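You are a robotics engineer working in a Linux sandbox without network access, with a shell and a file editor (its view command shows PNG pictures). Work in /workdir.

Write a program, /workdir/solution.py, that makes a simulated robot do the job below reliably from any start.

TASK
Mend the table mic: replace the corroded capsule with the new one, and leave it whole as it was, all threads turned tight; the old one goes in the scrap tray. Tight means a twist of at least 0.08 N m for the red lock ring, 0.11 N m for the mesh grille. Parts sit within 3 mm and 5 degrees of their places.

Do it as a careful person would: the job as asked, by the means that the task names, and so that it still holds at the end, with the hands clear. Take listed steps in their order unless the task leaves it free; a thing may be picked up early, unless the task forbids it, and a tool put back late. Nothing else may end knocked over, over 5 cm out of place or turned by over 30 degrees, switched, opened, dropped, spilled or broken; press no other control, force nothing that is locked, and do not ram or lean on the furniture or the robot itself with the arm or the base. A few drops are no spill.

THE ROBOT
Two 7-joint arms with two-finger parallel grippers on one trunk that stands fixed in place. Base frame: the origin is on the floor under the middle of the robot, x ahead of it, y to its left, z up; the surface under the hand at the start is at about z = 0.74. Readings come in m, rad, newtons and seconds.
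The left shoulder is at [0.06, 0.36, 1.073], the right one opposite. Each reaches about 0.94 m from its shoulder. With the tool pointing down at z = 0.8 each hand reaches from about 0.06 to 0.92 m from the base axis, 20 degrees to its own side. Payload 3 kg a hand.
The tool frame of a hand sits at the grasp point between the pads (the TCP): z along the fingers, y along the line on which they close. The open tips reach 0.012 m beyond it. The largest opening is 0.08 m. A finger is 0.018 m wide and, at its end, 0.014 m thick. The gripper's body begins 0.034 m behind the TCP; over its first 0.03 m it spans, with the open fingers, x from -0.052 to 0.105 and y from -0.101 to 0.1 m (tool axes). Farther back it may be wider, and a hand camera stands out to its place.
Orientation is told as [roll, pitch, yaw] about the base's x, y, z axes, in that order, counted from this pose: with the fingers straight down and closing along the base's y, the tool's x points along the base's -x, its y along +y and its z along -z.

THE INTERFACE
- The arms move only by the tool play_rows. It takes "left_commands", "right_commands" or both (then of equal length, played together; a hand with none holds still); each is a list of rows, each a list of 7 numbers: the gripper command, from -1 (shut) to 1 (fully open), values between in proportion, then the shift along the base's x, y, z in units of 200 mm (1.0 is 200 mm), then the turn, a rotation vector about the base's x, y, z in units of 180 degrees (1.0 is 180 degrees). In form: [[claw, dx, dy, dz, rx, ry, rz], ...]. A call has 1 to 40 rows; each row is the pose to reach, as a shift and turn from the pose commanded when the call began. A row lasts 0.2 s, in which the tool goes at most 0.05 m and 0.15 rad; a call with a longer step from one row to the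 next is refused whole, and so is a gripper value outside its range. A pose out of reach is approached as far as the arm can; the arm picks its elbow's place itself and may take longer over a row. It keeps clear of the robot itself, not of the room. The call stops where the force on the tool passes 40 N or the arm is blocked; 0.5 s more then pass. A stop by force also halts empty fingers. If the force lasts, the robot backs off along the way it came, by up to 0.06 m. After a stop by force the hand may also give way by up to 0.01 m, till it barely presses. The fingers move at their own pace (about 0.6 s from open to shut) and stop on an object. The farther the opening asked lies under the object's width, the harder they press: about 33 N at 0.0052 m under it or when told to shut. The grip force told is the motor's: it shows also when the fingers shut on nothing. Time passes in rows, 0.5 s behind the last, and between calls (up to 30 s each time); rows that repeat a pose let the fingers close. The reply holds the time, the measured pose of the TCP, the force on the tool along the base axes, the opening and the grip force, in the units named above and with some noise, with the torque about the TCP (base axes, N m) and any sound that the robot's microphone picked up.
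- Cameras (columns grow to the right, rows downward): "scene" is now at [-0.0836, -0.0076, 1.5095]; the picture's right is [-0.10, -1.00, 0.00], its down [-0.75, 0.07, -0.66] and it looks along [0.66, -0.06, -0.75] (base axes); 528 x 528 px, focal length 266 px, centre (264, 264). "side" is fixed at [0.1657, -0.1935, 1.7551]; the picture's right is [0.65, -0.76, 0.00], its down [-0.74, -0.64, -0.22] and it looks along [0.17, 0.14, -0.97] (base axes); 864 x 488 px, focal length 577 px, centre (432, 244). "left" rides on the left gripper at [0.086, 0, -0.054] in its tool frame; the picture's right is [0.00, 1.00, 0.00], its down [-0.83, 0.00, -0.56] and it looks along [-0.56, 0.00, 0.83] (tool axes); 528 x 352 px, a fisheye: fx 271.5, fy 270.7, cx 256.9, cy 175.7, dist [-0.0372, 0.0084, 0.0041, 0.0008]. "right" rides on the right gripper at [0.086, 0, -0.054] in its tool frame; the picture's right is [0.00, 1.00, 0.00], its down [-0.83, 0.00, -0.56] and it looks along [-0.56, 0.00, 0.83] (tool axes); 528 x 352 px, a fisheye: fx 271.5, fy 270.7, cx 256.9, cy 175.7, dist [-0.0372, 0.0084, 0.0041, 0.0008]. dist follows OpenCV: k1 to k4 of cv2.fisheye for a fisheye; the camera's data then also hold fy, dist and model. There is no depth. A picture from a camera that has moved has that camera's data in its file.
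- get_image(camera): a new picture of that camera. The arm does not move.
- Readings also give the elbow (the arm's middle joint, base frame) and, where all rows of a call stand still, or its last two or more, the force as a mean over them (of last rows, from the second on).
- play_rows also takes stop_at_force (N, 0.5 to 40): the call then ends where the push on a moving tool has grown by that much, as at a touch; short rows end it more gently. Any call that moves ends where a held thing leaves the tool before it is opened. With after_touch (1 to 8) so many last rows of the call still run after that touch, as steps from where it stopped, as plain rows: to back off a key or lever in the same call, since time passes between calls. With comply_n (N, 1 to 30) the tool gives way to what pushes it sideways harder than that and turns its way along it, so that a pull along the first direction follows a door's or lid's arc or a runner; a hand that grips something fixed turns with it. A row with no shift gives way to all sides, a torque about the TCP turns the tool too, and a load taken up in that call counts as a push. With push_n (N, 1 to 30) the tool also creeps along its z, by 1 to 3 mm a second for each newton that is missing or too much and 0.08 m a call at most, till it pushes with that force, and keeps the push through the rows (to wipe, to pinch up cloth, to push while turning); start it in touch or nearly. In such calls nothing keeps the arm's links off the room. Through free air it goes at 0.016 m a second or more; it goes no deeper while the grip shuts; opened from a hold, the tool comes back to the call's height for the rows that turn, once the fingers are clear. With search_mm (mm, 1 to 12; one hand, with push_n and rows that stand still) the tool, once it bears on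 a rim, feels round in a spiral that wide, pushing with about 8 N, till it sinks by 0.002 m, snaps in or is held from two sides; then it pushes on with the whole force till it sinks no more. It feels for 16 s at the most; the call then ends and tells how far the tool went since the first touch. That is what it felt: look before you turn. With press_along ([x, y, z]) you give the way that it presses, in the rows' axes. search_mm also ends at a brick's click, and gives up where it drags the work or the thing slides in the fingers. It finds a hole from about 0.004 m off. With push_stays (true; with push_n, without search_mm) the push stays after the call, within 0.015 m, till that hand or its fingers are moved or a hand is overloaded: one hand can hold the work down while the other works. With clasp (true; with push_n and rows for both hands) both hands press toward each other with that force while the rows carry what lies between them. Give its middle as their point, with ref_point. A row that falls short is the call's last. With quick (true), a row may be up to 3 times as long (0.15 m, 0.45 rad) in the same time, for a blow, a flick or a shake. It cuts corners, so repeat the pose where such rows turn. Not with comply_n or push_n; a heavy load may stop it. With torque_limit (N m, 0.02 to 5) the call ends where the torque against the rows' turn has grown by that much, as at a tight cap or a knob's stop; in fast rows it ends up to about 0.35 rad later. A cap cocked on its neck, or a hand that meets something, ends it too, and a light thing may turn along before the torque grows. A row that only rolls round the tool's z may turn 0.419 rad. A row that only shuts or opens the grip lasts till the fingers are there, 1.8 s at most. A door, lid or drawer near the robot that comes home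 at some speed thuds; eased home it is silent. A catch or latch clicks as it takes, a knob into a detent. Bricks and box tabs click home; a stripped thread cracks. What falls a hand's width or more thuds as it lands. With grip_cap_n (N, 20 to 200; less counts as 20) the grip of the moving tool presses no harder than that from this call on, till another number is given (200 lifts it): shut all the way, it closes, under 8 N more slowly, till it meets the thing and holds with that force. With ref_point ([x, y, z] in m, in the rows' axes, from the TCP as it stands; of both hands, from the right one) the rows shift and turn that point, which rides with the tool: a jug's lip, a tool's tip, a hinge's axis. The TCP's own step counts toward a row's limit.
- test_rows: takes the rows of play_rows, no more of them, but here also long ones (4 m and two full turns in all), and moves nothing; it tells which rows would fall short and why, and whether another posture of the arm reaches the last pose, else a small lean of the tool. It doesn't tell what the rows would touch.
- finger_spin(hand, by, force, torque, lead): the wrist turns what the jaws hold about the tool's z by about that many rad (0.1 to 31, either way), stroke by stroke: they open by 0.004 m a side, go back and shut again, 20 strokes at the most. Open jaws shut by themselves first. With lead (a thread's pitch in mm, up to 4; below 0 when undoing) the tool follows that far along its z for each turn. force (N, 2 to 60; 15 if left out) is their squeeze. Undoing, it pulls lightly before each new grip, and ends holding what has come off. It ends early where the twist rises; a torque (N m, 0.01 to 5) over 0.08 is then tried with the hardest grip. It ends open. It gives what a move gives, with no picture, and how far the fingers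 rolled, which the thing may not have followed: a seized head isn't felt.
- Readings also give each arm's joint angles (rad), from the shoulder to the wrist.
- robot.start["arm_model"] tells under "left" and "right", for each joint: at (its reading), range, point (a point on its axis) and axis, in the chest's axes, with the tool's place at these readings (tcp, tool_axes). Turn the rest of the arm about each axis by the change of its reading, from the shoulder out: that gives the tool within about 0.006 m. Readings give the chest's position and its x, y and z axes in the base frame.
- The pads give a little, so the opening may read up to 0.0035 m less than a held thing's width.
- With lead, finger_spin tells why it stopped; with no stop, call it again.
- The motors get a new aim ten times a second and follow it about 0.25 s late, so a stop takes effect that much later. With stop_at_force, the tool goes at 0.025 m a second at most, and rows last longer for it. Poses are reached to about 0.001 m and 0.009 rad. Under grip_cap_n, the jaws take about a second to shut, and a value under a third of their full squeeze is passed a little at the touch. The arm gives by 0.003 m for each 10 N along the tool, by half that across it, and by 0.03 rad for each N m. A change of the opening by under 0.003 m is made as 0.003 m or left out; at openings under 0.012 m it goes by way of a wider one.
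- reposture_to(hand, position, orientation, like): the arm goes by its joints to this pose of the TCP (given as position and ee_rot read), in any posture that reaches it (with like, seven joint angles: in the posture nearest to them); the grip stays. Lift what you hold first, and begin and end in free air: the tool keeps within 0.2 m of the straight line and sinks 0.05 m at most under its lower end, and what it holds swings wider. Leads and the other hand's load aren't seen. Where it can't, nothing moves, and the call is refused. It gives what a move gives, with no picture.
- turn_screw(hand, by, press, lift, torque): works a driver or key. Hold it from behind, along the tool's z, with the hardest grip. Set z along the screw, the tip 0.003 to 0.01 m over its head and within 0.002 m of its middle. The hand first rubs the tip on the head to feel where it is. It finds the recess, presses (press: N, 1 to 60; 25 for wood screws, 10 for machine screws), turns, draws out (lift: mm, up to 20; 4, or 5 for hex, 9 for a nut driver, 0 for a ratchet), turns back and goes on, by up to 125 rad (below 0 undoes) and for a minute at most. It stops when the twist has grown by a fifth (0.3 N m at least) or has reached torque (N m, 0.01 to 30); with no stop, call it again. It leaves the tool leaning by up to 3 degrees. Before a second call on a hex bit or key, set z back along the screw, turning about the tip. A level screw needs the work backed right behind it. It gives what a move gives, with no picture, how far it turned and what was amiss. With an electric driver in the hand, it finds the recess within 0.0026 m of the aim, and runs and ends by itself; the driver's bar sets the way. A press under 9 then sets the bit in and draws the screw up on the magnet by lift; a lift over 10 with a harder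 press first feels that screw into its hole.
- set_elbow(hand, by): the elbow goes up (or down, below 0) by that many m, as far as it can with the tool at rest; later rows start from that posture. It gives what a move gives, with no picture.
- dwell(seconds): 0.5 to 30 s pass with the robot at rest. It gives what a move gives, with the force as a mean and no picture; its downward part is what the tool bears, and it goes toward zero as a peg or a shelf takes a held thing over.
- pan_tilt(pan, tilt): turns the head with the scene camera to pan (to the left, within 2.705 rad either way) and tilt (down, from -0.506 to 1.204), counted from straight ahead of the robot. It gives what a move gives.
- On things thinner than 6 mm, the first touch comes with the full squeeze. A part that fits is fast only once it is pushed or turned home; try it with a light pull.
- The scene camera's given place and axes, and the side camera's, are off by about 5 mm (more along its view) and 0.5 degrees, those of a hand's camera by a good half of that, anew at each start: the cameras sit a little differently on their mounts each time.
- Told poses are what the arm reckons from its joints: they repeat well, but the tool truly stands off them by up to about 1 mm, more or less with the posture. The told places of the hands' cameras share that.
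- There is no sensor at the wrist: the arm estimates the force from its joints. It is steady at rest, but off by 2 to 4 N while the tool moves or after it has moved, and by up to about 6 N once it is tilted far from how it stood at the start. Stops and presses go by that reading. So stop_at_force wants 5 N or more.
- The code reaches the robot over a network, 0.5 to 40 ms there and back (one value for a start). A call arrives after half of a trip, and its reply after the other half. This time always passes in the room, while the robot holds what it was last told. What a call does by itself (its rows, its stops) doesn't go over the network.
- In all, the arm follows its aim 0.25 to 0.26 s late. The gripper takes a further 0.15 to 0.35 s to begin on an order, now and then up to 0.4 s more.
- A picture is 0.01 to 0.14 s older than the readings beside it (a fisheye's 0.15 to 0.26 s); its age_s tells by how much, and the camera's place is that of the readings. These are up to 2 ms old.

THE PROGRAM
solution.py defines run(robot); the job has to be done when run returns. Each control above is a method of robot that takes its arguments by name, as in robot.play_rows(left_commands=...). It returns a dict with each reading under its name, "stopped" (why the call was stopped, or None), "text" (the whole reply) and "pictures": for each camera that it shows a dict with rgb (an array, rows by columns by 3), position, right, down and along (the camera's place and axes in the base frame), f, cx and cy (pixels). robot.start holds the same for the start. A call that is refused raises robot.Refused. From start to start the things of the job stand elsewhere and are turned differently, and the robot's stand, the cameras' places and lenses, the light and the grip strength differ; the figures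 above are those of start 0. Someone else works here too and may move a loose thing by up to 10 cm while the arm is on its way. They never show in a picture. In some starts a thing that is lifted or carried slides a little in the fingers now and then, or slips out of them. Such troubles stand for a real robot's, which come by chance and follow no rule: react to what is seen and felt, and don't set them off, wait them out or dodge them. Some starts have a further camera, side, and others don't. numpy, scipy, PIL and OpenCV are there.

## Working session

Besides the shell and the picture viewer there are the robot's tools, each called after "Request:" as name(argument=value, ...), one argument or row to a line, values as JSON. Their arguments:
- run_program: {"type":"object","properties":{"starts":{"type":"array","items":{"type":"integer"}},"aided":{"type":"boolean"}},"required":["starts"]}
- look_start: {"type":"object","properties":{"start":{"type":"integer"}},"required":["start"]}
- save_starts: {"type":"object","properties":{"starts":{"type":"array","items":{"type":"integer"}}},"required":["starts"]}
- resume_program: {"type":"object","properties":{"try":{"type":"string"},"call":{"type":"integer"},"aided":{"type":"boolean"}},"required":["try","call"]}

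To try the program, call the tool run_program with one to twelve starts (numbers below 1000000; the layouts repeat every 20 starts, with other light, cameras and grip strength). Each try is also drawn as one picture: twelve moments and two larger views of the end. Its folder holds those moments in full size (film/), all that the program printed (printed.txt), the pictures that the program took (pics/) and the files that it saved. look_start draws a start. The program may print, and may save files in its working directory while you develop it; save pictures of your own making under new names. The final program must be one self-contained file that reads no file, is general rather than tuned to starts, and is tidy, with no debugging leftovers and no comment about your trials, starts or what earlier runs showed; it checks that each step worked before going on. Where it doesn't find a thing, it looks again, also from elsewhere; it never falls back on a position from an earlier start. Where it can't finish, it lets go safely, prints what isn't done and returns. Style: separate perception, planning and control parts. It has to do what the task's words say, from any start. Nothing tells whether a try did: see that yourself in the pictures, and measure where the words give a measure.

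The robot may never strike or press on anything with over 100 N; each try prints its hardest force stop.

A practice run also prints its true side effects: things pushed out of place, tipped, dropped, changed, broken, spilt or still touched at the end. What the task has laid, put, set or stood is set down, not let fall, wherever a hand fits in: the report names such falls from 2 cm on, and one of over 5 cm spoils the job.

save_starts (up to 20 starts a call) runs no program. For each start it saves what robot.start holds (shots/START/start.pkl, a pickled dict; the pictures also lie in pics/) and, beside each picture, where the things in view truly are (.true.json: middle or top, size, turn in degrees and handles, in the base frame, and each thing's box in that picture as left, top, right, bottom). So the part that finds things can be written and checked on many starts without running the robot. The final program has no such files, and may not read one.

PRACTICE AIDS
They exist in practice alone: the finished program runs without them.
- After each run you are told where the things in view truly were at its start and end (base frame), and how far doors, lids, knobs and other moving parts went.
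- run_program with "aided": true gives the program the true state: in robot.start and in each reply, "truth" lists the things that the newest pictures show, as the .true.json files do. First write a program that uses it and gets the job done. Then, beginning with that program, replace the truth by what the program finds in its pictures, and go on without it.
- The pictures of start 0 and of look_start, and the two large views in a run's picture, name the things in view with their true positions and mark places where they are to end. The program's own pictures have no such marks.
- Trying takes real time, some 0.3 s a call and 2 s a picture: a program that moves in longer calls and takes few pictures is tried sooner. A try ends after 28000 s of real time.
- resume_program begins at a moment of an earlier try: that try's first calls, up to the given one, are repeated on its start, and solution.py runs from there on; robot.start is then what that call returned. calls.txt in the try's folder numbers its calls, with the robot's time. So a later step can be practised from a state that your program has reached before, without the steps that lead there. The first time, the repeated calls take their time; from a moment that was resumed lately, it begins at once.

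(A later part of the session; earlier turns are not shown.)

```bash
cd /workdir; cat src/e_job.py
```

```text
# ======================================================================================
# The job
# ======================================================================================

class Job:
    """Does the next step that the state of the bench calls for, until none is left."""

    TABLE_HEIGHT = 0.74
    MOST_SETBACKS, MOST_ALIKE = 30, 7
    TIGHT, HARD_STOP = 0.14, 0.22  # N m: a little more than the threads need; clearly more, in any one reading
    NUDGE = 5 * DEG  # the mic may turn along by this much when a thread comes tight

    def __init__(self, robot):
        self.robot, self.sounds = robot, []
        self.left, self.right = self.arms = [Arm(robot, side, self.sounds) for side in ("left", "right")]
        self.bench = self.planner = self.mic_at_first = None
        self.calibrated, self.tight, self.scrapped, self.checked = [], set(), False, False
        self.unsure, self.lost_at, self.setbacks = set(), {}, []
        self.turns_in = dict.fromkeys(THREADED, THREAD_TURNS)

    # ---- The order of things

    def run(self):
        upset = False
        while self.has_patience:
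            try:
                if upset:
                    self.clear_hands()
                while (step := self.next_step()):
                    NOTE("=====", step[0].__name__, [getattr(a, "side", a) for a in step[1:]])
                    self.unwind_arms()
                    step[0](*step[1:])
                print("The mic is mended.")
                return
            except (Setback, self.robot.Refused) as setback:
                print(f"Setback: {setback}")
                NOTE("!!!!!", setback)
                self.setbacks.append(str(setback))
                upset = True
                if isinstance(setback, Lost):
                    self.lost_at[setback.body.name] = setback.body.middle
        self.give_up()

    def next_step(self):
        bench = self.bench
        if bench is None:
            return (self.find_bench,)
        for arm in (self.right, self.left):
            if arm not in self.calibrated:
                return self.calibrate, arm
        for name in PARTS:
            if name in self.unsure or (name not in bench.mounted and name not in bench.loose):
                return self.search, name
        if "old capsule" in bench.mounted:
            return self.take_off, bench.mounted[-1]
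        if not (self.scrapped and bench.is_in_tray("old capsule")):
            return (self.scrap,)
        if bench.mounted == ["new capsule"] and not self.has_clicked():
            return (self.press_capsule,)
        if bench.mounted and bench.mounted[-1] in THREADED and bench.mounted[-1] not in self.tight:
            return self.tighten, bench.mounted[-1]
        if len(bench.mounted) < len(ASSEMBLY):
            return self.put_on, ASSEMBLY[len(bench.mounted)]
        return None if self.checked else (self.check,)

    @property
    def has_patience(self):
        alike = max(map(self.setbacks.count, self.setbacks), default=0)
        return len(self.setbacks) < self.MOST_SETBACKS and alike < self.MOST_ALIKE

    def has_clicked(self, name="new capsule"):
        """Whether a part was heard to click home; only the new capsule does."""
        return name == "new capsule" and self.sounds[-1:] == ["snap"]

    def clear_hands(self):
        """Lets go safely, and takes the hands out of the way."""
        for arm in sorted(self.arms, key=lambda arm: arm.held is not None) if self.bench else ():
            if arm.held:
                arm.go(self.planner.from_above(arm.aim, arm.held)[0], step=0.01)
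                self.set_down(arm, self.planner.free_spots(arm.held.name))
            elif not arm.is_home:
                arm.set_opening(max(arm.opening, arm.read("width") + LEEWAY))
                if arm.reaches([backed_off(arm.aim)]):
                    arm.go(backed_off(arm.aim), step=0.015)
            self.send_home(arm)

    def give_up(self):
        for _ in range(3):
            try:
                self.clear_hands()
                break
            except (Setback, self.robot.Refused) as setback:
                print(f"Setback: {setback}")
        mounted, undone = self.bench.mounted if self.bench else ["old capsule"], []
        if not (self.bench and self.bench.is_in_tray("old capsule")):
            undone.append("the old capsule is not in the tray")
        for name in ASSEMBLY:
            if name not in mounted or "old capsule" in mounted:
                undone.append(f"the {name} has not been fitted")
            elif name in THREADED and name not in self.tight:
                undone.append(f"the {name} is not tight")
        print("Not done: " + "; ".join(undone or ["the last check"]) + ".")

    # ---- Moving and looking

    def other(self, arm):
        return self.right if arm is self.left else self.left

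    def approach(self, plan):
        """Takes an arm to the first pose of a plan if it can carry it out and get home again; returns whether so."""
        arm = plan.arm
        for route in self.planner.routes(arm, plan.poses[0]):
            ways_home = self.planner.passages(plan.poses[-1], arm.home, arm.held)
            if any(arm.reaches(route + plan.poses[1:] + way) for way in ways_home):
                arm.go(*route, rest=2)
                if not arm.held:
                    arm.set_opening(plan.opening)
                return True
        return False

    def begin(self, plans, alone=True):
        """Approaches the best plan that is within reach, if need be from home; returns that plan."""
        tried = []
        for plan in itertools.islice(plans, 10):
            if alone:
                self.send_home(self.other(plan.arm))
            if self.approach(plan):
                return plan
            tried.append(plan)
        away = [arm for arm in self.arms if not arm.is_home and any(plan.arm is arm for plan in tried)]
        if not away:
            raise NoWay("no pose for the next step is within reach")
        for arm in away:
            self.send_home(arm)
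            arm.unwind()
        return self.begin(tried, alone)

    def send_home(self, arm):
        if arm.is_home or self.approach(Plan(arm, [arm.home])):
            return
        for room in (0.2, 0.15, 0.1):
            high = arm.aim.at_height(self.planner.safe_height(arm.aim, arm.held) + room)
            if not arm.is_home and arm.reaches([high]):
                arm.go(high)
                arm.unwind()
        if not arm.is_home:
            raise NoWay(f"the {arm.side} arm finds no way home")

    def unwind_arms(self):
        for arm in self.arms:
            if self.bench and arm.is_wound_up:
                self.send_home(arm)
                arm.unwind()

    def view(self, arm):
        return View(arm.picture(), [arm.hand, self.other(arm).hand], arm.camera_error)

    def look(self, arm):
        """Takes a picture and notes where the mic and the loose things in it are now."""
        bench, view = self.bench, self.view(arm)
        if arm.held and PARTS[arm.held.name].squash and not is_in_hand(view, arm.pose.axes[:, 1], arm.load):
            raise arm.loss()
        view.hands += [arm.load] if arm.held else []
        for name, body in bench.loose.items():
            if view.shows(body.middle[None], bench.bodies(but=name)).all() and view.pixel_size(body.middle) < 1.5 * MM:
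                found = find_thing(view, bench, name)
                if found and apart(found.middle, body.middle) > 12 * MM:
                    self.note(found)
        return view

    def note(self, body):
        """Takes note of a loose thing that has been seen from afar only."""
        self.bench.loose[body.name] = body
        self.unsure |= {body.name} & set(PARTS)

    def look_down(self, place, distance, yaw):
        """The view of a place on the table, or None if no hand can take it."""
        arms = [self.left] if place[1] > -0.22 else [self.right]
        try:
            plans = self.planner.looks(arms, np.r_[place[:2], self.bench.board.centre[2]], distance, yaw, 20 * DEG)
            return self.look(self.begin(plans).arm)
        except NoWay:
            return None

    def inspect(self, name):
        """Looks closely at a part that was seen from afar; returns whether it is there."""
        bench = self.bench
        for yaw in (0, 1.6, -1.6):
            place = bench.loose[name].middle
            view = self.look_down(place, 0.2, yaw)
            earlier = bench.loose.pop(name)
            body = view and find_thing(view, bench, name)
            bench.loose[name] = body or earlier
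            if body and apart(body.middle, place) < 0.06:
                self.unsure.discard(name)
                return True
        self.lost_at[name] = bench.loose.pop(name).middle
        self.unsure.discard(name)
        return False

    def survey(self, arm):
        """Looks over the board for the mic, the tray and what lies about."""
        bench = self.bench
        for shift, yaw in itertools.product((0, 0.12, -0.12), (0, -arm.sign * 1.2)):
            self.begin(self.planner.looks([arm], bench.board.centre + [0, shift, 0], 0.4, yaw, 30 * DEG))
            view = self.view(arm)
            if not shift and not yaw:
                bench.board = find_board(view, bench.board.centre[2]) or bench.board
            bench.tray = find_tray(view, bench) or bench.tray
            mic = find_mic(view, bench)
            if mic is not None:
                bench.mic = mic
                for name in ["new capsule", "nest"]:
                    if name not in (*bench.mounted, *bench.loose) and (body := find_thing(view, bench, name)):
                        self.note(body)
                if bench.tray:
                    return
        raise Setback("the mic or the tray is not to be seen")

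    def find_mic(self, arm):
        """Places the mic from where the hand stands; returns the view, or None if it has moved away."""
        view = self.look(arm)
        mic = find_mic(view, self.bench)
        if mic is None:
            self.survey(arm)
            return None
        moved, self.bench.mic = apart(mic, self.bench.mic), mic
        return view if moved < 10 * MM else None

    def stand_over_mic(self, arm, yaw):
        """Places the mic from straight above; returns the view."""
        for _ in range(3):
            self.begin([Plan(arm, [Pose(self.bench.hover_place() + UP * 35 * MM, yaw)])])
            view = self.find_mic(arm)
            if view:
                return view
        raise Setback("the mic is not to be seen from above")

    def side_views(self):
        """Views of the top of the mic from several sides."""
        for yaw in (0, -2.2, -1.1):
            self.begin(self.planner.looks([self.left], self.bench.hover_place() - UP * 0.035, 0.17, yaw, -20 * DEG))
            view = self.find_mic(self.left)
            if view:
                yield view

    def height_on_mic(self, name):
        """How far over its seat a part sits on the mic, or None."""
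        rises = (height_on_mic(view, self.bench, name) for view in self.side_views())
        return next((rise for rise in rises if rise is not None), None)

    def look_on_mic(self, name):
        """A part that has fallen onto the mic, if two views agree on it, or None."""
        seen = []
        for body in filter(None, (find_on_mic(view, self.bench, name) for view in self.side_views())):
            for other in seen:
                if np.linalg.norm(body.middle - other.middle) < 7 * MM:
                    return Body(name, (body.base + other.base) / 2, body.axis + other.axis)
            seen.append(body)
        return None

    # ---- Steps that find things

    def find_bench(self):
        height = self.TABLE_HEIGHT + Bench.BOARD_THICKNESS
        board = find_board(View(self.robot.start["pictures"]["scene"]), height)
        if board is None:
            for arm in self.arms:
                arm.go(arm.home.at_height(max(arm.home.position[2], arm.aim.position[2])), arm.home)
        for pan, tilt in itertools.product((0, -0.5, 0.5), (0.9, 1.15)):
            if board is None:
                self.robot.pan_tilt(pan=pan, tilt=tilt)
                board = find_board(View(self.robot.get_image(camera="scene")["pictures"]["scene"]), height)
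        if board is None:
            raise Setback("the board is not to be seen")
        self.bench = Bench(board)
        self.planner = Planner(self.bench, self.arms)

    def calibrate(self, arm):
        """Learns from views of the mic how this arm's camera and readings are off."""
        bench, views, mics = self.bench, [], []
        self.survey(arm)
        first, last = arm.yaw_range(bench.mic, (55 + 6 * len(self.setbacks)) * DEG)[::-arm.sign]
        for share, pitch in ((0.25, 25), (0, 0), (0.5, 0), (1, 0), (1, -25)):
            yaw = first + share * (last - first)
            if pitch:
                self.begin(self.planner.looks([arm], bench.mic + UP * 0.1, 0.205, yaw, pitch * DEG))
            else:
                self.begin([Plan(arm, [Pose(bench.hover_place() + UP * 40 * MM, yaw)])])
            view = self.view(arm)
            mic = find_mic(view, bench)
            if mic is not None:
                views.append(view)
                mics.append(mic)
                bench.mic = mic
        result = calibrate(views, mics, bench) if len(views) >= 4 else None
        if result is None:
            raise Setback(f"the {arm.side} camera's views of the mic do not agree")
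        arm.camera_error, bench.mic = result
        if self.calibrated:
            error = bench.mic - self.mic_at_first
            arm.correct_position(error if np.linalg.norm(error) < 4 * MM else UP * error[2])
            bench.mic = bench.mic - arm.position_error
        self.mic_at_first, bench.board.centre[2] = bench.mic, bench.mic[2]
        self.calibrated.append(arm)

    def search(self, name):
        """Looks for a part where it was last seen, on the mic, and then on and round the board."""
        bench = self.bench
        if name in bench.loose and self.inspect(name):
            return
        last = self.lost_at.get(name, bench.mic)
        if bench.takes(name) and (body := self.look_on_mic(name)):
            if sticks(name, (body.middle - bench.seated(name).middle)[2]) or angle_between(body.axis, UP) > 6 * DEG:
                self.lift_off(body)
            else:
                bench.mounted.append(name)
            return
        places = sorted(bench.board.grid(0.2, -0.02), key=lambda place: apart(place, last))
        for yaw, place in [(0, last), (1.6, last), (-1.6, last), *itertools.product((0, 1.6, -1.6), places)]:
            view = self.look_down(place, 0.3, yaw)
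            if view and (body := find_thing(view, bench, name, enough=0.7)):
                self.note(body)
                if self.inspect(name):
                    return
        raise Setback(f"the {name} is not to be found")

    def check(self):
        """Looks once more at the tray and the mic, and takes the hands away."""
< truncated lines 330-337 >
...     self.checked = True

    # ---- Steps that carry things

    def pick(self, name, grasps):
        """Picks up a loose part by one of grasps(body); returns the arm."""
        bench, seen_from = self.bench, None
        for _ in range(5):
            plan = self.begin(grasps(bench.loose[name]))
            arm = plan.arm
            if seen_from and arm.aim.is_near(seen_from, 15 * MM, 15 * DEG):
                break
            seen_from, earlier = arm.aim, bench.loose[name]
            body = find_thing(self.look(arm), bench, name)
            if not (body and body.rests_like(earlier)):
                self.note(body or earlier)
                raise Setback(f"the {name} is no longer as it was")
            bench.loose[name] = body
        else:
            raise Setback(f"the {name} does not look the same twice")
        pose = plan.poses[-1]
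        try:
            arm.reach_for(name, pose)
            held, width = gripped(bench.loose[name], arm.pose)
            arm.shut_on(name, width)
        except Setback:
            self.planner.missed_grasps.append(pose)
            self.unsure.add(name)
            raise
        arm.hold(held, pose.angles[1:])
        del bench.loose[name]
        self.unsure.discard(name)
        arm.go(arm.aim.shifted(UP * 15 * MM), self.planner.from_above(pose, held)[0], step=0.02)
        return arm

    def pick_to_carry(self, name, arms):
        """Picks up a loose part by any grasp; returns the arm. If it is hemmed in, moves its neighbour away."""
        bench = self.bench
        try:
            return self.pick(name, lambda body: self.planner.grasps_to_carry(arms, body))
        except NoWay:
            place = bench.loose[name].middle
            neighbours = cheapest((apart(body.middle, place), other) for other, body in bench.loose.items()
                                  if other in PARTS and other != name and apart(body.middle, place) < 0.19)
            if not neighbours:
                raise
        arm = self.pick(neighbours[0], lambda body: self.planner.grasps_to_carry(self.arms, body))
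        self.set_down(arm, self.planner.free_spots(neighbours[0], place))
        raise Setback(f"the {neighbours[0]} had to be moved out of the way")

    def set_down(self, arm, spots, suits=lambda body: True):
        bench = self.bench
        self.begin(self.planner.settings_down(arm, spots, suits))
        self.look(arm)
        pose = self.begin(self.planner.settings_down(arm, spots, suits)).poses[-1]
        arm.go(pose.shifted(UP * 18 * MM), step=0.02)
        if PARTS[arm.held.name].squash:
            arm.touch(pose.shifted(-UP * 2 * MM), step=2 * MM)
        elif not arm.touch(pose.shifted(-UP * 25 * MM), step=2 * MM):
            raise Setback(f"the {arm.held.name} did not meet the ground")
        body = arm.load
        bench.loose[body.name] = body.moved(UP * (bench.ground(body.middle) - body.lowest))
        arm.set_opening(arm.held_width + LEEWAY)
        arm.go(backed_off(arm.aim), step=0.015, rest=2)
        found = find_thing(self.view(arm), bench, body.name)
        if found and found.rests_like(bench.loose[body.name]):
            bench.loose[body.name] = found
        else:
            self.note(found or bench.loose[body.name])

    def scrap(self):
        """Sets the old capsule down in the tray; one that has fallen in is set down anew if a hand can get at it."""
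        bench, name = self.bench, "old capsule"
        if bench.is_in_tray(name) and not next(self.planner.grasps_to_carry([self.left], bench.loose[name]), None):
            self.scrapped = True
            return
        self.scrapped = False
        arm = self.left if self.left.held else self.pick_to_carry(name, self.arms)
        self.set_down(arm, [(0, bench.tray.centre)] if arm is self.left else self.planner.free_spots(name))
        self.scrapped = True

    def fetch(self, name):
        """Picks up a part so that it can be mounted, or else moves it to a better place; returns the arm."""
        arms = self.arms[::-1] if name == "new capsule" else self.arms
        try:
            arm = self.pick(name, lambda body: self.planner.grasps_to_mount(arms, body))
        except NoWay:
            axis = self.bench.loose[name].axis
            arm = self.pick_to_carry(name, arms)
            self.set_down(arm, self.planner.free_spots(name),
                          lambda body: (body.stands or body.axis @ axis < 0.9) and self.planner.lies_well(arms, body))
            raise Setback(f"the {name} had to be moved for a better grip") from None
        return self.turn_over(arm) if arm.load.is_upside_down else arm

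    def turn_over(self, giver):
        """Passes a part that is held upside down to the other hand; returns that arm."""
        taker, name = self.other(giver), giver.held.name
        self.begin(self.planner.offerings(giver))
        pose = self.begin(self.planner.takings(taker, giver), alone=False).poses[-1]
        taker.go(backed_off(pose, 45 * MM), step=0.02)
        taker.reach_for(name, pose)
        held, width = gripped(giver.load, taker.pose)
        taker.shut_on(name, width)
        giver.set_opening(giver.held_width + LEEWAY)
        taker.hold(held)
        giver.go(backed_off(giver.aim, 0.12), step=0.015)
        return taker

    # ---- Steps on the mic

    def grip_on_mic(self, name, yaw):
        """Shuts the left hand on the top part of the mic."""
        arm, bench = self.left, self.bench
        if height_on_mic(self.stand_over_mic(arm, yaw), bench, name) is None:
            bench.mounted.pop()
            raise Setback(f"the {name} is not to be seen on the mic")
        pose = grip_pose(self.as_screwed(name), yaw)
        arm.set_opening(PARTS[name].width + LEEWAY)
        arm.go(backed_off(pose, 35 * MM), step=0.015)
        arm.reach_for(name, pose)
        arm.settle(pose)
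        arm.shut_on(name)

    def as_screwed(self, name, more=0.0):
        """Where a part sits on the mic now, or after some more turns."""
        turns = np.clip(self.turns_in.get(name, THREAD_TURNS) + more, 0, THREAD_TURNS)
        return self.bench.seated(name, (THREAD_TURNS - turns) * THREAD_PITCH)

    def stroke_ends(self):
        return self.left.yaw_range(self.bench.mic, 20 * DEG)

    def screw(self, name, angle, rate=0.3, **options):
        """Turns the gripped part in by an angle, or out, within one stroke; returns whether it was stopped."""
        arm, (first, last) = self.left, self.stroke_ends()[::-1 if angle > 0 else 1]
        if abs(last - arm.aim.yaw) < self.NUDGE:
            arm.roll_back(grip_pose(self.as_screwed(name), first), PARTS[name].width + LEEWAY)
            arm.shut_on(name)
        start = arm.aim.yaw
        angle = np.sign(angle) * min(abs(angle), abs(last - start))
        pose = grip_pose(self.as_screwed(name, angle / TURN), start - angle).shifted(-UP * 0.7 * MM * (angle > 0))
        try:
            return arm.twist(pose, rate, **options)
        finally:
            self.turns_in[name] += (start - arm.aim.yaw) / TURN

    def nudge(self, name, angle):
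        """Turns the gripped part slowly and without pushing it aside, so that the mic stays put."""
        self.bench.mic = np.r_[self.left.pose.position[:2], self.bench.mic[2]]
        self.screw(name, angle, self.NUDGE)

    def comes_free(self, held):
        """Lifts the gripped part a little, and goes back if the mic comes along; returns whether it stayed."""
        arm, gripping = self.left, self.left.aim
        arm.go(gripping.shifted(UP * 12 * MM), step=2 * MM, rest=2)
        if mic_is_lifted(self.view(arm), self.bench, 12 * MM, held.in_base(arm.pose)):
            arm.go(gripping, step=2 * MM)
            return False
        return True

    def put_aside(self, held):
        """Takes a part that has come free away from the mic."""
        arm = self.left
        if held.name in THREADED:
            self.turns_in[held.name] = 0.0
        if held.name.endswith("capsule"):
            self.sounds.clear()
        arm.hold(held)
        arm.go(self.planner.from_above(arm.aim, held)[0], step=0.01)
        if held.name == "old capsule":
            self.scrap()
        else:
            self.set_down(arm, self.planner.free_spots(held.name))

    def take_off(self, name):
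        screwed = name in THREADED
        self.grip_on_mic(name, self.stroke_ends()[0] if screwed else 0.0)
        for _ in range(2 if screwed else 0):
            self.nudge(name, -3 * self.NUDGE)
        for _ in range(4 if screwed else 1):
            while screwed and self.turns_in[name] > -0.12:
                if self.screw(name, -(self.turns_in[name] + 0.18) * TURN):
                    raise Setback(f"the {name} does not turn")
            held = self.as_screwed(name).in_tool(self.left.pose)
            if self.comes_free(held):
                self.tight.discard(self.bench.mounted.pop())
                return self.put_aside(held)
            if screwed:
                self.turns_in[name] = 0.5
        raise Setback(f"the {name} does not come off")

    def lift_off(self, body):
        """Takes a part off the mic that is cocked on it or has stuck short of its seat."""
        arm = self.left
        pose = self.begin(self.planner.liftings(arm, body)).poses[-1]
        arm.reach_for(body.name, pose)
        held, width = gripped(body, arm.pose)
        arm.shut_on(body.name, width)
        if not self.comes_free(held):
            raise Setback(f"the {body.name} does not come off")
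        self.put_aside(held)

    def put_on(self, name):
        bench, part = self.bench, PARTS[name]
        arm = self.fetch(name)
        for _ in range(3):
            plan = self.begin(self.planner.mountings(arm, arm.held, arm.held_width))
            if self.find_mic(arm):
                break
        watcher, yaw = self.other(arm), plan.poses[0].yaw
        self.begin(self.planner.watchings(watcher, plan), alone=False)
        for _ in range(3):
            self.align(arm, watcher, yaw)
            if self.lower(arm, yaw):
                break
        else:
            raise Setback(f"the {name} does not go onto the mic")
        mic = find_mic(self.view(watcher), bench, [arm.load])
        if not self.has_clicked(name) and (mic is None or apart(mic, bench.mic) > 6 * MM):
            raise Setback(f"the mic is not under the {name}")
        arm.set_opening(part.width + LEEWAY)
        bench.mounted.append(name)
        arm.go(backed_off(arm.aim), step=0.01)
        bench.mic = bench.mic if mic is None else mic
        rise = height_on_mic(self.view(watcher), bench, name)
        self.send_home(watcher)
        if rise is None and not self.has_clicked(name):
            bench.mounted.pop()
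            raise Setback(f"the {name} is not to be seen on its seat")

    def align(self, arm, watcher, yaw):
        """Brings the held part squarely over the mic, by the pictures of both hands."""
        bench = self.bench
        for _ in range(4):
            arm.settle(carrying(arm.held, bench.hover_place(), yaw))
            result = measure_mating(self.view(arm), self.view(watcher), bench, arm.pose, arm.load)
            if result is None:
                raise Setback(f"the {arm.held.name} is not to be seen in the hand")
            bench.mic, part = result
            NOTE(CHECK(bench.mic, part))
            arm.held = part.in_tool(arm.pose)
            if arm.pose.is_near(carrying(arm.held, bench.hover_place(), yaw), 2 * MM, 2 * DEG):
                return

    def lower(self, arm, yaw):
        """Feels the held part down onto its seat; returns whether it got there."""
        name = arm.held.name
        part, home = PARTS[name], carrying(arm.held, self.bench.seated(name).base, yaw)
        entry = home.shifted(UP * (part.entry - part.seat + 2 * MM))
        arm.settle(carrying(arm.held, self.bench.hover_place(), yaw))
        if arm.touch(entry):
            return self.has_clicked(name)
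        for aside in np.array([(0, 0, 0), (1, 0, 0), (-1, 0, 0), (0, 1, 0), (0, -1, 0)]) * MM:
            arm.settle(entry.shifted(aside))
            met = arm.touch(home.shifted(aside - UP * 4 * MM), step=1.5 * MM)
            rise = arm.pose.position[2] - home.position[2]
            NOTE("lowered", met, rise * 1000)
            if self.has_clicked(name) or (not sticks(name, rise) and (met or rise > -3 * MM or part.squash)):
                return True
            arm.go(arm.aim.at_height(entry.position[2]), step=4 * MM)
        return False

    def press_capsule(self):
        """Pushes the new capsule home with the shut fingertips."""
        arm = self.left
        self.stand_over_mic(arm, 0.0)
        capsule = self.bench.seated("new capsule")
        top = Pose(capsule.point(capsule.shape.height + Hand.TIP), 0.0)
        arm.set_opening(0)
        arm.go(top.shifted(UP * 12 * MM), step=0.01)
        for force in (25, 31):
            if not self.has_clicked() and arm.touch(top.shifted(-UP * 5 * MM), step=2 * MM):
                arm.feel(top.shifted(-UP * 14 * MM), force, 1 * MM)
        arm.go(top.shifted(UP * 30 * MM), step=5 * MM)
        if not self.has_clicked():
            raise Setback("the new capsule does not click home")

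    def tighten(self, name):
        """Screws a part down: briskly while its thread is sure to be free, then bit by bit till it is tight."""
        arm, opening = self.left, PARTS[name].width + LEEWAY
        self.grip_on_mic(name, self.stroke_ends()[1])
        while (free := THREAD_TURNS - 0.12 - self.turns_in[name]) > 0.02:
            if self.screw(name, free * TURN, torque_limit=0.35):
                twist = arm.release_twist(opening)
                arm.shut_on(name)
                if twist > self.TIGHT:
                    break
        readings, twists = [arm.torque()], [0.0] * 3
        while self.turns_in[name] < THREAD_TURNS + 1.2:
            self.nudge(name, self.NUDGE)
            due = abs(self.turns_in[name] - THREAD_TURNS) < 0.03
            if not due and twists[-1] < self.TIGHT and arm.torque() < np.median(readings[-5:]) + 0.1:
                readings.append(arm.torque())
                twists.append(0.0)
                continue
            twists.append(arm.release_twist(opening))
            NOTE("twist", self.turns_in[name], twists[-1])
            if twists[-1] > self.HARD_STOP or min(twists[-3:]) > self.TIGHT:
                break
            readings.append(arm.torque())
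            arm.shut_on(name)
        arm.set_opening(opening)
        arm.go(backed_off(arm.aim), step=0.015)
        turns, self.turns_in[name] = self.turns_in[name], min(self.turns_in[name], THREAD_TURNS)
        if not THREAD_TURNS - 0.3 < turns < THREAD_TURNS + 1.2:
            self.take_off(name)
            raise Setback(f"the {name} did not run home on its thread")
        print(f"The {name} is tight at {twists[-1]:.2f} N m.")
        self.turns_in[name] = THREAD_TURNS
        self.tight.add(name)


def run(robot):
    Job(robot).run()
```

```bash
cd /workdir; cat src/c_rplan.py; grep -v "test_rows" runs/031_start180/log.txt | tail -75 | cut -c1-200
```

```text
# ======================================================================================
# Planning
# ======================================================================================

Plan = namedtuple("Plan", ["arm", "poses", "opening"], defaults=[Hand.WIDEST])

HOVER = 55 * MM  # how far the hand stands back from a thing while it looks at it
LEEWAY = 15 * MM  # how much wider than a thing the fingers open


def strain(arm, pose):
    """How awkward a pose is for an arm: about 0 when it is easy, 1 at the end of its reach."""
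    upper_arm, forearm_length, wrist_offset, hand_length = 0.327, 0.393, 0.088, 0.207
    x, _, z = pose.axes.T
    flange = pose.position - hand_length * z - arm.shoulder
    wrist = flange - wrist_offset * level(heading_of(flange))
    span = np.linalg.norm(wrist)
    dip = np.arccos(np.clip((span ** 2 + forearm_length ** 2 - upper_arm ** 2) / (2 * span * forearm_length), 0, 1))
    along, below = wrist / span, unit(wrist * wrist[2] / span ** 2 - UP)
    forearm = np.cos(dip - 0.1) * along + np.sin(dip - 0.1) * below
    bend = z @ (np.cos(dip - 0.1) * below - np.sin(dip - 0.1) * along)
    back = unit(z * (forearm @ z) - forearm)
    span = np.linalg.norm(flange + wrist_offset * back)
    roll = np.arctan2(np.cross(x, back) @ z, x @ back)
    roll += TURN * np.round((pose.yaw - heading_of(flange) - roll) / TURN)
    to_limit = min(roll - arm.roll_range[0], arm.roll_range[1] - roll)
    across = max(-arm.sign * pose.position[1], -arm.sign * (flange + arm.shoulder)[1])
    return max(abs(span - 0.46) / 0.25, (0.6 - bend) / 0.42, 1.1 - to_limit, (across - 0.2) / 0.08)


def yaws(arm, position, step, through=0.0):
    """Evenly spaced yaws that the wrist allows at a position."""
    low, high = arm.yaw_range(position, 0.1)
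    return through + step * np.arange(np.ceil((low - through) / step), (high - through) / step)


def backed_off(pose, distance=HOVER):
    return pose.shifted(-distance * pose.axes[:, 2])


def grip_pose(body, yaw, pitch=0.0):
    """The pose that grips a part and leaves its lower end free."""
    axes = Pose(body.base, yaw, pitch).axes
    if abs(axes[:, 1] @ body.axis) > 0.7:
        return Pose(body.middle, yaw, pitch)
    if body.is_upside_down:
        return Pose(body.point(max(0.46 * body.shape.height, 9 * MM) - Hand.extent(axes, body.axis)), yaw, pitch)
    return Pose(body.point(PARTS[body.name].free + Hand.extent(axes, -body.axis)), yaw, pitch)


def span_between_pads(body, pose):
    across = abs(pose.axes[:, 1] @ body.axis)
    return across * body.shape.height + np.sqrt(max(1 - across ** 2, 0)) * 2 * body.shape.radius


def grips_deep_enough(body, pose):
    """Whether the fingertips reach below the top of a standing part or the axis of a lying one."""
    brink = body.middle[2] + body.stands * body.shape.height / 2
    return pose.position[2] - Hand.extent(pose.axes, -UP) < brink - 4 * MM


def gripped(body, pose):
    """How a part lies in the tool frame once the pads have centred it, and its width there."""
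    held = body.in_tool(pose)
    by_its_ends = abs(held.axis[1]) > 0.7
    axis = unit(held.axis * ([0, 1, 0] if by_its_ends else [1, 0, 1]))
    width = 2 * body.shape.radius - 1 * MM if body.is_upside_down else PARTS[body.name].width
    width = body.shape.height if by_its_ends else width
    return Body(body.name, held.middle * [1, 0, 1] - axis * body.shape.height / 2, axis), width


class Obstacles:
    """All that a hand has to keep clear of."""

    MARGINS = np.array([1.5, 2, 1.5, 2, 7, 10]) * MM
    GROUND_MARGINS = np.array([0.5, 2, 0.5, 2, 4, 10]) * MM
    TRUNK_FRONT = 0.05

    def __init__(self, bench, bodies, hands=()):
        self.bench = bench
        self.things = np.vstack([body.cloud() for body in bodies] + [bench.tray_cloud(), np.zeros(3)])
        self.hands = np.vstack([hand.cloud() for hand in hands] + [np.zeros(3)])

    def ground_clearance(self, corners):
        return ((corners[..., 2] - self.bench.ground(corners, 8 * MM)).min(1) - self.GROUND_MARGINS).min()

    def clearance(self, pose, opening, held=None):
        """The least room left round a hand and its load; negative if there is too little."""
        hand = Hand(pose, opening)
        corners = hand.corners()
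        if self.ground_clearance(corners) < 0:
            return -1.0
        gaps = [(hand.distances(self.things) - self.MARGINS).min(), hand.distances(self.hands).min() - 20 * MM,
                self.bench.before_leaflet(corners).min() - 10 * MM, corners[..., 0].min() - self.TRUNK_FRONT]
        if held:
            gaps.append(held.in_base(pose).distance(self.things).min() - 2 * MM)
        return min(gaps)

    def allow(self, poses, opening, held=None, room=0.0):
        path = poses[:1] + between(poses, 0.025, 0.2)
        return all(self.clearance(pose, opening, held) >= room for pose in path[::-1])


class Planner:
    """Proposes plans, best first: the poses of a step, from the one at which it begins."""

    def __init__(self, bench, arms):
        self.bench, self.arms = bench, arms
        self.missed_grasps = []

    def safe_height(self, pose, held):
        """The height of the TCP at which hand and load pass over everything."""
        lowest = Hand(pose, Hand.WIDEST).corners()[..., 2].min()
        if held:
            lowest = min(lowest, held.in_base(pose).lowest)
        return pose.position[2] - lowest + self.bench.top() + 22 * MM

    def from_above(self, pose, held=None):
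        return [pose.at_height(max(pose.position[2], self.safe_height(pose, held))), pose]

    def passages(self, start, goal, held):
        """Ways from one pose to another: up, across and down; leaning on the way, or upright."""
        upright = [Pose(pose.position, pose.yaw) for pose in (start, goal)]
        for stops in ([start, goal], [start, *upright, goal]):
            height = max(self.safe_height(pose, held) for pose in [start, *between(stops, 1, 0.2)])
            yield [pose.at_height(max(height, pose.position[2])) for pose in stops] + [goal]

    def routes(self, arm, goal):
        """An arm's ways to a goal that keep clear of the other hand."""
        if arm.aim.is_near(goal, 15 * MM, 15 * DEG):
            return [[goal]]
        obstacles = Obstacles(self.bench, [], [other.hand for other in self.arms if other is not arm])
        room = min(0, obstacles.clearance(self.from_above(arm.aim, arm.held)[0], Hand.WIDEST) - 1 * MM)
        return (route for route in self.passages(arm.aim, goal, arm.held)
                if obstacles.allow(route[:-1], Hand.WIDEST, room=room))

    def looks(self, arms, target, distance, yaw, pitch):
        """Poses for a picture of a place, as near to the wanted yaw and pitch as may be."""
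        obstacles, rated = Obstacles(self.bench, self.bench.bodies()), []
        for arm, less in itertools.product(arms, np.arange(0, 1.01, 1 / 3)):
            for choice in yaws(arm, target, 20 * DEG, yaw):
                pose = Hand.looking_at(target, distance, choice, pitch * (1 - less))
                pose = self.from_above(pose)[0]
                effort = strain(arm, pose)
                if effort < 0.97:
                    rated.append((effort ** 4 + less + 2 * abs(choice - yaw), Plan(arm, [pose])))
        return (plan for plan in cheapest(rated) if obstacles.allow(plan.poses, plan.opening))

    def grasps(self, arms, body, turns, pitches, most_effort):
        """Grasps of a loose part at some pitches and, if it lies, at some turns from its heading."""
        obstacles, rated = Obstacles(self.bench, self.bench.bodies(but=body.name)), []
        for arm, pitch in itertools.product(arms, pitches):
            choices = yaws(arm, body.middle, 15 * DEG) if body.stands else np.concatenate(
                [yaws(arm, body.middle, TURN, heading_of(body.axis) + turn) for turn in turns])
            for yaw in choices:
                pose = grip_pose(body, yaw, pitch)
                hand = Hand(pose, span_between_pads(body, pose) + LEEWAY)
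                pose = pose.shifted(UP * max(1.3 * MM - obstacles.ground_clearance(hand.corners()), 0))
                effort = max(strain(arm, stop) for stop in (*self.from_above(pose), backed_off(pose)))
                if effort < most_effort and grips_deep_enough(body, pose):
                    skew = 0 if body.stands else abs(np.sin(2 * (yaw - heading_of(body.axis))))
                    away = 0 if arm.aim.is_near(backed_off(pose), 15 * MM, 4 * DEG) else 0.25
                    missed = sum(pose.is_near(miss, 15 * MM, 10 * DEG) for miss in self.missed_grasps)
                    cost = effort ** 4 + 1.5 * abs(pitch - pitches[0]) + skew + away + 0.05 * abs(yaw - arm.aim.yaw)
                    rated.append((cost + missed + 0.6 * arms.index(arm), (arm, pose)))
        for leeway, room in ((LEEWAY, 4 * MM), (0.6 * LEEWAY, 0)):
            for arm, pose in cheapest(rated):
                opening = min(span_between_pads(body, pose) + leeway, Hand.WIDEST)
                if obstacles.allow([*self.from_above(backed_off(pose)), pose], opening, room=room) \
                        and obstacles.allow(self.from_above(pose), opening, room=room):
                    yield Plan(arm, [backed_off(pose), pose], opening)

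    def grasps_to_carry(self, arms, body):
        turns = (np.arange(4)[:, None] * 90 + [0, -14, 14]).ravel() * DEG
        return self.grasps(arms, body, turns, np.array([0, 12, -12, 24, -22, 34, -29, 44, 54]) * DEG, 1.35)

    def grasps_to_mount(self, arms, body):
        """Grasps from which the part can be put on the mic without being set down in between."""
        pitches = [0] if body.is_upside_down else [0, 12, -12, 24] if body.stands else [34, 28, 22, 16]
        for plan in self.grasps(arms, body, [0.0], np.array(pitches) * DEG, 0.97):
            if body.is_upside_down or next(self.mountings(plan.arm, *gripped(body, plan.poses[-1])), None):
                yield plan

    def lies_well(self, arms, body):
        """Whether a part could be picked up for mounting from here, even after rolling a little."""
        rolled = [body.moved(np.zeros(3), UP * turn) for turn in (0, -0.3, 0.3)]
        return all(next(self.grasps_to_mount(arms, place), None) for place in rolled)

    def liftings(self, arm, body):
        """Grasps along the axis of a part that is cocked on the mic."""
        tilt, rated = angle_between(body.axis, UP), []
        for sign in (1, -1):
            for yaw in yaws(arm, body.middle, TURN, heading_of(sign * body.axis)):
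                pose = grip_pose(body, yaw, sign * tilt)
                opening = 2 * body.shape.radius + 1.5 * LEEWAY
                rated.append((strain(arm, pose), Plan(arm, [backed_off(pose), pose], opening)))
        obstacles = Obstacles(self.bench, self.bench.bodies())
        return (plan for plan in cheapest(rated) if obstacles.allow(plan.poses, plan.opening))

    def offerings(self, arm):
        """Poses in which a hand holds a part out to the other one."""
        for x, spin in itertools.product((0.46, 0.5), (-45, 45)):
            place = np.array([x, 0.0, self.bench.top() + 0.13])
            axes = rotation([0, spin * DEG, 0]) @ Pose(place, 0, 0, -arm.sign * 90 * DEG).axes
            yield Plan(arm, [Pose.of(place, axes, 0)])

    def takings(self, arm, giver):
        """Ways to take a part from the far end, with the fingers across those that hold it."""
        body, (x, y, z), rated = giver.load, giver.pose.axes.T, []
        place = body.point(PARTS[body.name].free + Hand.TIP + 2 * MM)
        for side in (1, -1):
            pose = Pose.of(place, np.array([side * y, side * x, -z]).T, 0)
            rated.append((abs(pose.yaw), Plan(arm, [backed_off(pose, 0.12), pose], 2 * body.shape.radius + LEEWAY)))
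        return cheapest(rated)

    def mountings(self, arm, held, width):
        """Ways to lower a held part onto the mic."""
        bench, rated = self.bench, []
        seat = bench.seated(held.name).base
        for yaw in yaws(arm, seat, 15 * DEG):
            poses = [carrying(held, base, yaw) for base in (bench.hover_place(), seat)]
            effort = max(strain(arm, pose) for pose in poses)
            tilt = angle_between(poses[0].axes[:, 2], -UP)
            if effort < 0.95 and (tilt < 0.5 or arm.sign * poses[0].axes[1, 2] < -0.3):
                rated.append((effort ** 4 + 0.3 * abs(yaw + arm.sign * min(tilt * 1.4, 1.5)), poses))
        obstacles = Obstacles(bench, [bench.stack()[0]] + [b for b in bench.loose.values() if b.name != held.name])
        for hover, home in cheapest(rated):
            if obstacles.allow([hover, home, backed_off(home)], width + LEEWAY, room=-1.5 * MM):
                yield Plan(arm, [hover, home, backed_off(home)])

    def watchings(self, arm, plan):
        """Poses from which an arm sees the other one's mounting from the side."""
        bench, rated = self.bench, []
        hands = [Hand(pose, plan.arm.hand.opening) for pose in plan.poses]
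        target = bench.hover_place() - UP * 25 * MM
        marks = bench.hover_place() + np.array([(0, 0, -12), *[15 * level(a) for a in range(6)]]) * MM
        for yaw, pitch, distance in itertools.product(yaws(arm, target, 15 * DEG), (-42, -32, -20, -5),
                                                      (0.18, 0.21, 0.24, 0.27, 0.3)):
            if arm.sign * np.sin(yaw) < -0.3:
                pose = Hand.looking_at(target, distance, yaw, pitch * DEG)
                hidden = hands[0].hides(marks, pose.to_base(Hand.CAMERA)).mean()
                effort, across = strain(arm, pose), abs(np.sin(yaw - plan.poses[0].yaw))
                if effort < 0.95 and across > 0.4:
                    rated.append((effort ** 4 + hidden + 5 * distance / across + pitch / 200, pose))
        obstacles = Obstacles(bench, bench.bodies(), hands)
        return (Plan(arm, [pose]) for pose in cheapest(rated)
                if obstacles.allow(self.from_above(pose), Hand.WIDEST, room=2 * MM))

    def settings_down(self, arm, spots, suits=lambda body: True):
        """Ways to set a held part down, as it was picked up, at one of some (cost, place) pairs."""
        bench, held, rated = self.bench, arm.held, []
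        for cost, spot in spots:
            for yaw in yaws(arm, spot, 30 * DEG, bench.board.heading):
                pose = Pose(spot, yaw, *arm.held_lean)
                body = held.in_base(pose)
                pose = pose.shifted((spot - body.middle) * [1, 1, 0] + UP * (bench.ground(spot) - body.lowest))
                effort = max(strain(arm, pose), strain(arm, backed_off(pose)))
                if effort < 0.95:
                    rated.append((cost + 4 * effort ** 4 + 0.1 * abs(yaw - arm.aim.yaw), pose))
        obstacles, opening = Obstacles(bench, bench.bodies()), arm.held_width + LEEWAY
        for pose in cheapest(rated):
            poses = self.from_above(pose.shifted(UP * 2 * MM), held)
            if obstacles.allow(poses, opening, held, 5 * MM) and suits(held.in_base(pose)) \
                    and obstacles.allow([poses[1], backed_off(pose)], opening):
                yield Plan(arm, [poses[0], pose])

    def free_spots(self, name, to_clear=None):
        """Places on the board, each with a cost for being in the way, above all of a place to be cleared."""
        bench = self.bench
        spots = bench.board.grid(0.025, 0.045)
        cost = 2 * apart(spots, bench.mic) + 1.5 * ramp(bench.board.local(spots)[:, 0], 0.07, 0.16)
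        cost += (4 if name == "grille" else 1.5) * ramp(bench.board.local(spots)[:, 0], 0.02, -0.11)
        cost += 10 * ramp(bench.tray.margin(spots), -0.05, -0.03)
        if to_clear is not None:
            cost += 30 * ramp(apart(spots, to_clear), 0.21, 0.15)
        if name != "new capsule":
            cost += 3 * ramp(bench.mic[1] - spots[:, 1], -0.08, 0.02)
        things = [(body.name, body.middle) for body in [bench.stack()[0], *bench.loose.values()]]
        for other, place in things + [("tray", bench.tray.centre)]:
            room = 0.15 if {name, other} & {"mic", "grille", "new capsule"} else 0.085
            cost += (room / (apart(spots, place) + 1e-3)) ** 4
        return [(cost[i], spots[i]) for i in np.argsort(cost)[:80]]


      T red lock ring [0.277, 0.042, 0.756] yaw -20.0 tilt 0
ring [(2.1, [-0.0, -0.0, 1.0]), (2.1, [0.0, 0.0, 1.0])]
===== take_off ['old capsule']
#139 244.7 l 22 [0.4213, 0.512, 1.0937] [0.1, 0.3, 0.3] F [-0.9, 0.19, -0.87] Tz 0.14 w 0.0462 g 0.1   
#140 245.8 l 1 [0.4213, 0.512, 1.0937] [0.0, 0.3, 0.3] F [-0.9, -0.05, -0.97] Tz 0.14 w 0.0799 g 0.1   
#141 250.9 l 0 [0.4201, 0.5102, 1.0929] [0.0, -0.2, -0.1] F [-1.0, -1.0, -0.3] Tz 0.2 w 0.0799 g 0.0 {'hand': 'left', 'position': [0.4201, 0.5102, 1.093], 'orientation': [0.0, 0.0, 0.0], 'like': [-0.4
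#143 255.8 l 22 [0.3213, -0.1434, 0.9256] [0.1, 0.1, 0.1] F [-1.34, 0.37, -0.97] Tz 0.06 w 0.0799 g 0.0   
#144 pic x026 left 
new capsule [(2.1, [-0.8, 0.6, -0.1]), (2.1, [-0.8, 0.6, -0.1]), (2.1, [-0.8, 0.5, -0.1])]
grille [(2.0, [0.0, 0.0, 1.0]), (1.6, [-0.7, -0.7, 0.0]), (1.7, [-0.7, -0.7, 0.0]), (2.0, [0.0, 0.0, 1.0]), (2.0, [0.0, 0.0, 1.0])]
ring [(2.3, [-0.0, -0.0, 1.0]), (2.3, [0.0, 0.0, 1.0])]
mic 0.563 0.751 [-0.     0.    -0.001]
on mic old capsule 0.513 0.685 -0.196 [-0.002 -0.103 -1.696]
#145 259.2 l 1 [0.3213, -0.1434, 0.9256] [0.1, 0.1, 0.1] F [-1.53, 0.8, -0.75] Tz 0.06 w 0.0314 g 0.0   cpu 1.9
#146 260.1 l 2 [0.3205, -0.1418, 0.9044] [0.0, 0.1, 0.1] F [-1.1, -0.7, -0.4] Tz 0.1 w 0.0314 g 0.0   
#147 262.2 l 8 [0.3211, -0.1417, 0.8694] [0.0, 0.1, 0.1] F [-1.1, -0.1, 1.2] Tz 0.32 w 0.0314 g 0.2 {'stop_at_force': 7.0}  
#148 263.3 l 1 [0.3211, -0.142, 0.8707] [0.0, 0.1, 0.1] F [-1.5, -0.67, 2.76] Tz 0.15 w 0.0163 g 41.0  ['heard: pop'] 
#149 265.6 l 9 [0.3215, -0.1415, 0.8814] [0.1, 0.1, 0.1] F [-1.32, -0.45, -1.17] Tz -0.17 w 0.0163 g 41.5   
#150 pic x027 left 
      T corroded capsule [0.321, -0.142, 0.872] yaw -88.0 tilt 0
lifted 0.596 [0.75 0.   0.  ]
#151 266.8 l 3 [0.3211, -0.1416, 0.9024] [0.1, 0.1, 0.1] F [-1.7, -0.1, -0.9] Tz -0.13 w 0.0163 g 41.0   
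#153 270.1 l 14 [0.4747, 0.1877, 0.9027] [0.1, 0.1, 0.0] F [-0.85, 0.18, 0.24] Tz 0.11 w 0.0163 g 41.2   
#154 pic x028 left 
      T corroded capsule [0.474, 0.187, 0.893] yaw -88.0 tilt 0
grille [(1.8, [0.0, 0.0, 1.0]), (1.8, [0.0, 0.0, 1.0]), (1.8, [0.0, 0.0, 1.0])]
foam [(1.3, [0.0, 0.0, 1.0]), (1.3, [0.0, 0.0, 1.0])]
#156 272.9 l 3 [0.4747, 0.1876, 0.9027] [0.1, 0.1, 0.0] F [-0.94, 0.02, 0.32] Tz 0.1 w 0.0163 g 41.6   
#157 274.6 l 6 [0.4741, 0.1872, 0.7996] [0.0, 0.0, 0.1] F [-0.2, -0.1, 0.2] Tz -0.02 w 0.0163 g 41.2   
#158 277.5 l 22 [0.4749, 0.1873, 0.78] [0.1, 0.1, 0.1] F [-1.4, -0.7, 1.7] Tz 0.06 w 0.0163 g 41.3 {'stop_at_force': 7.0} ["stopped in row 12 (left hand): the force on the tool changed by as much as w
#159 278.6 l 16 [0.4749, 0.1873, 0.78] [0.1, 0.1, 0.1] F [-1.6, -1.2, 1.5] Tz 0.04 w 0.0163 g 40.9 {'stop_at_force': 7.0} ["stopped in row 3 (left hand): the force on the tool changed by as much as wa
#160 279.7 l 1 [0.4749, 0.1873, 0.7799] [0.1, 0.1, 0.1] F [-1.34, -1.03, 1.28] Tz 0.05 w 0.0311 g 0.0   
#161 281.4 l 6 [0.4749, 0.187, 0.8347] [0.1, 0.1, 0.1] F [-0.71, -0.11, -0.89] Tz -0.1 w 0.0311 g 0.0   
#162 pic x029 left 
      T corroded capsule [0.474, 0.186, 0.771] yaw -88.0 tilt 0
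old capsule [(2.0, [-0.0, 0.0, 1.0]), (2.0, [0.0, 0.0, 1.0])]
===== put_on ['new capsule']
#164 285.9 l 17 [0.421, 0.5123, 1.0933] [-0.2, 0.1, -0.2] F [-0.81, -0.48, -0.81] Tz 0.0 w 0.0311 g 0.0   
#165 287.4 l 1 [0.421, 0.5123, 1.0933] [-0.2, 0.1, -0.2] F [-0.64, -0.78, -0.98] Tz 0.0 w 0.0799 g 0.1   
#167 290.9 r 15 [0.3763, -0.2524, 0.8051] [-32.5, 44.0, -0.3] F [0.08, -1.09, -2.57] Tz 0.12 w 0.0799 g 0.0   
#168 292.2 r 1 [0.3762, -0.2524, 0.8052] [-32.5, 43.9, -0.3] F [-0.5, -1.21, -2.01] Tz 0.11 w 0.0377 g 0.1   
#169 pic x030 right 
new capsule [(2.3, [-0.8, 0.6, -0.1]), (2.3, [-0.8, 0.6, -0.1])]
new capsule [(2.3, [-0.8, 0.6, -0.1]), (2.3, [-0.8, 0.6, -0.1])]
#171 294.1 r 3 [0.3746, -0.2548, 0.8053] [-34.3, 43.9, -0.3] F [-0.66, -0.94, -2.31] Tz 0.05 w 0.0377 g 0.1   
#172 297.0 r 12 [0.3436, -0.2332, 0.7663] [-34.3, 44.0, -0.3] F [1.6, -0.2, -1.7] Tz 0.12 w 0.0377 g 0.0 {'stop_at_force': 7.0}  
#173 298.3 r 1 [0.3438, -0.2331, 0.766] [-34.3, 44.1, 0.2] F [1.56, -0.65, -1.48] Tz -0.01 w 0.0215 g 41.2   
#174 300.4 r 8 [0.343, -0.2331, 0.8918] [-34.3, 44.0, 0.2] F [2.4, -1.2, -4.7] Tz 0.06 w 0.0215 g 41.4   
#184 307.8 r 27 [0.3304, 0.1144, 0.8923] [149.9, 43.9, 0.2] F [-3.36, -0.14, 0.29] Tz 0.16 w 0.0215 g 40.6   
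#185 pic x031 right 
      T new capsule [0.329, 0.115, 0.886] yaw 20.0 tilt 98
grille [(2.4, [0.0, 0.0, 1.0]), (2.3, [0.0, 0.0, 1.0]), (2.4, [0.0, 0.0, 1.0])]
foam [(1.8, [0.0, 0.0, 1.0]), (1.8, [0.0, 0.0, 1.0])]
ring [(2.5, [-0.0, -0.0, 1.0]), (2.6, [0.0, 0.0, 1.0])]
old capsule [(2.1, [0.0, 0.0, 1.0]), (2.1, [0.0, 0.0, 1.0])]
#195 312.5 r 3 [0.3304, 0.1144, 0.8922] [149.9, 43.9, 0.2] F [-3.54, -0.33, 0.45] Tz 0.18 w 0.0215 g 41.2   
#196 314.2 r 6 [0.3308, 0.1139, 0.7835] [150.0, 43.9, -0.3] F [-3.7, -1.0, 0.2] Tz 0.25 w 0.0215 g 41.0   
#197 317.1 r 22 [0.3305, 0.1152, 0.766] [149.9, 43.9, -0.3] F [-2.4, -3.2, -0.2] Tz 0.35 w 0.0215 g 41.2 {'stop_at_force': 7.0} ["stopped in row 12 (right hand): the force on the tool changed by as mu
#198 318.3 r 17 [0.3304, 0.1151, 0.766] [149.9, 43.8, -0.3] F [-3.2, -2.6, 0.2] Tz 0.32 w 0.0215 g 41.2 {'stop_at_force': 7.0} ["stopped in row 4 (right hand): the force on the tool changed by as much
#199 319.4 r 1 [0.3304, 0.1152, 0.766] [149.9, 43.8, -0.3] F [-3.21, -2.53, 0.21] Tz 0.33 w 0.0363 g 0.1   
#200 321.1 r 6 [0.2973, 0.1335, 0.8056] [149.9, 43.8, -0.3] F [-2.87, -2.04, -0.58] Tz 0.27 w 0.0363 g 0.1   
#201 pic x032 right 
      T new capsule [0.329, 0.116, 0.76] yaw 20.0 tilt 98
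new capsule [(2.4, [0.9, -0.5, -0.1]), (2.3, [0.9, -0.5, -0.1]), (2.4, [0.9, -0.5, -0.1])]
!!!!! the new capsule had to be moved for a better grip
#202 322.7 r 1 [0.2974, 0.1336, 0.8055] [150.4, 44.0, 0.4] F [-2.86, -1.88, -0.1] Tz 0.24 w 0.0514 g 0.0   
!!!!! the right arm finds no way home
#211 323.9 r 1 [0.2974, 0.1336, 0.8055] [150.4, 44.0, 0.4] F [-2.88, -1.85, 0.0] Tz 0.25 w 0.0662 g 0.1   
!!!!! the right arm finds no way home
#220 325.0 r 1 [0.2974, 0.1336, 0.8055] [150.4, 44.0, 0.4] F [-2.87, -1.84, 0.01] Tz 0.24 w 0.0799 g 0.1   
!!!!! the right arm finds no way home
!!!!! the right arm finds no way home
!!!!! the right arm finds no way home
!!!!! the right arm finds no way home
!!!!! the right arm finds no way home
```

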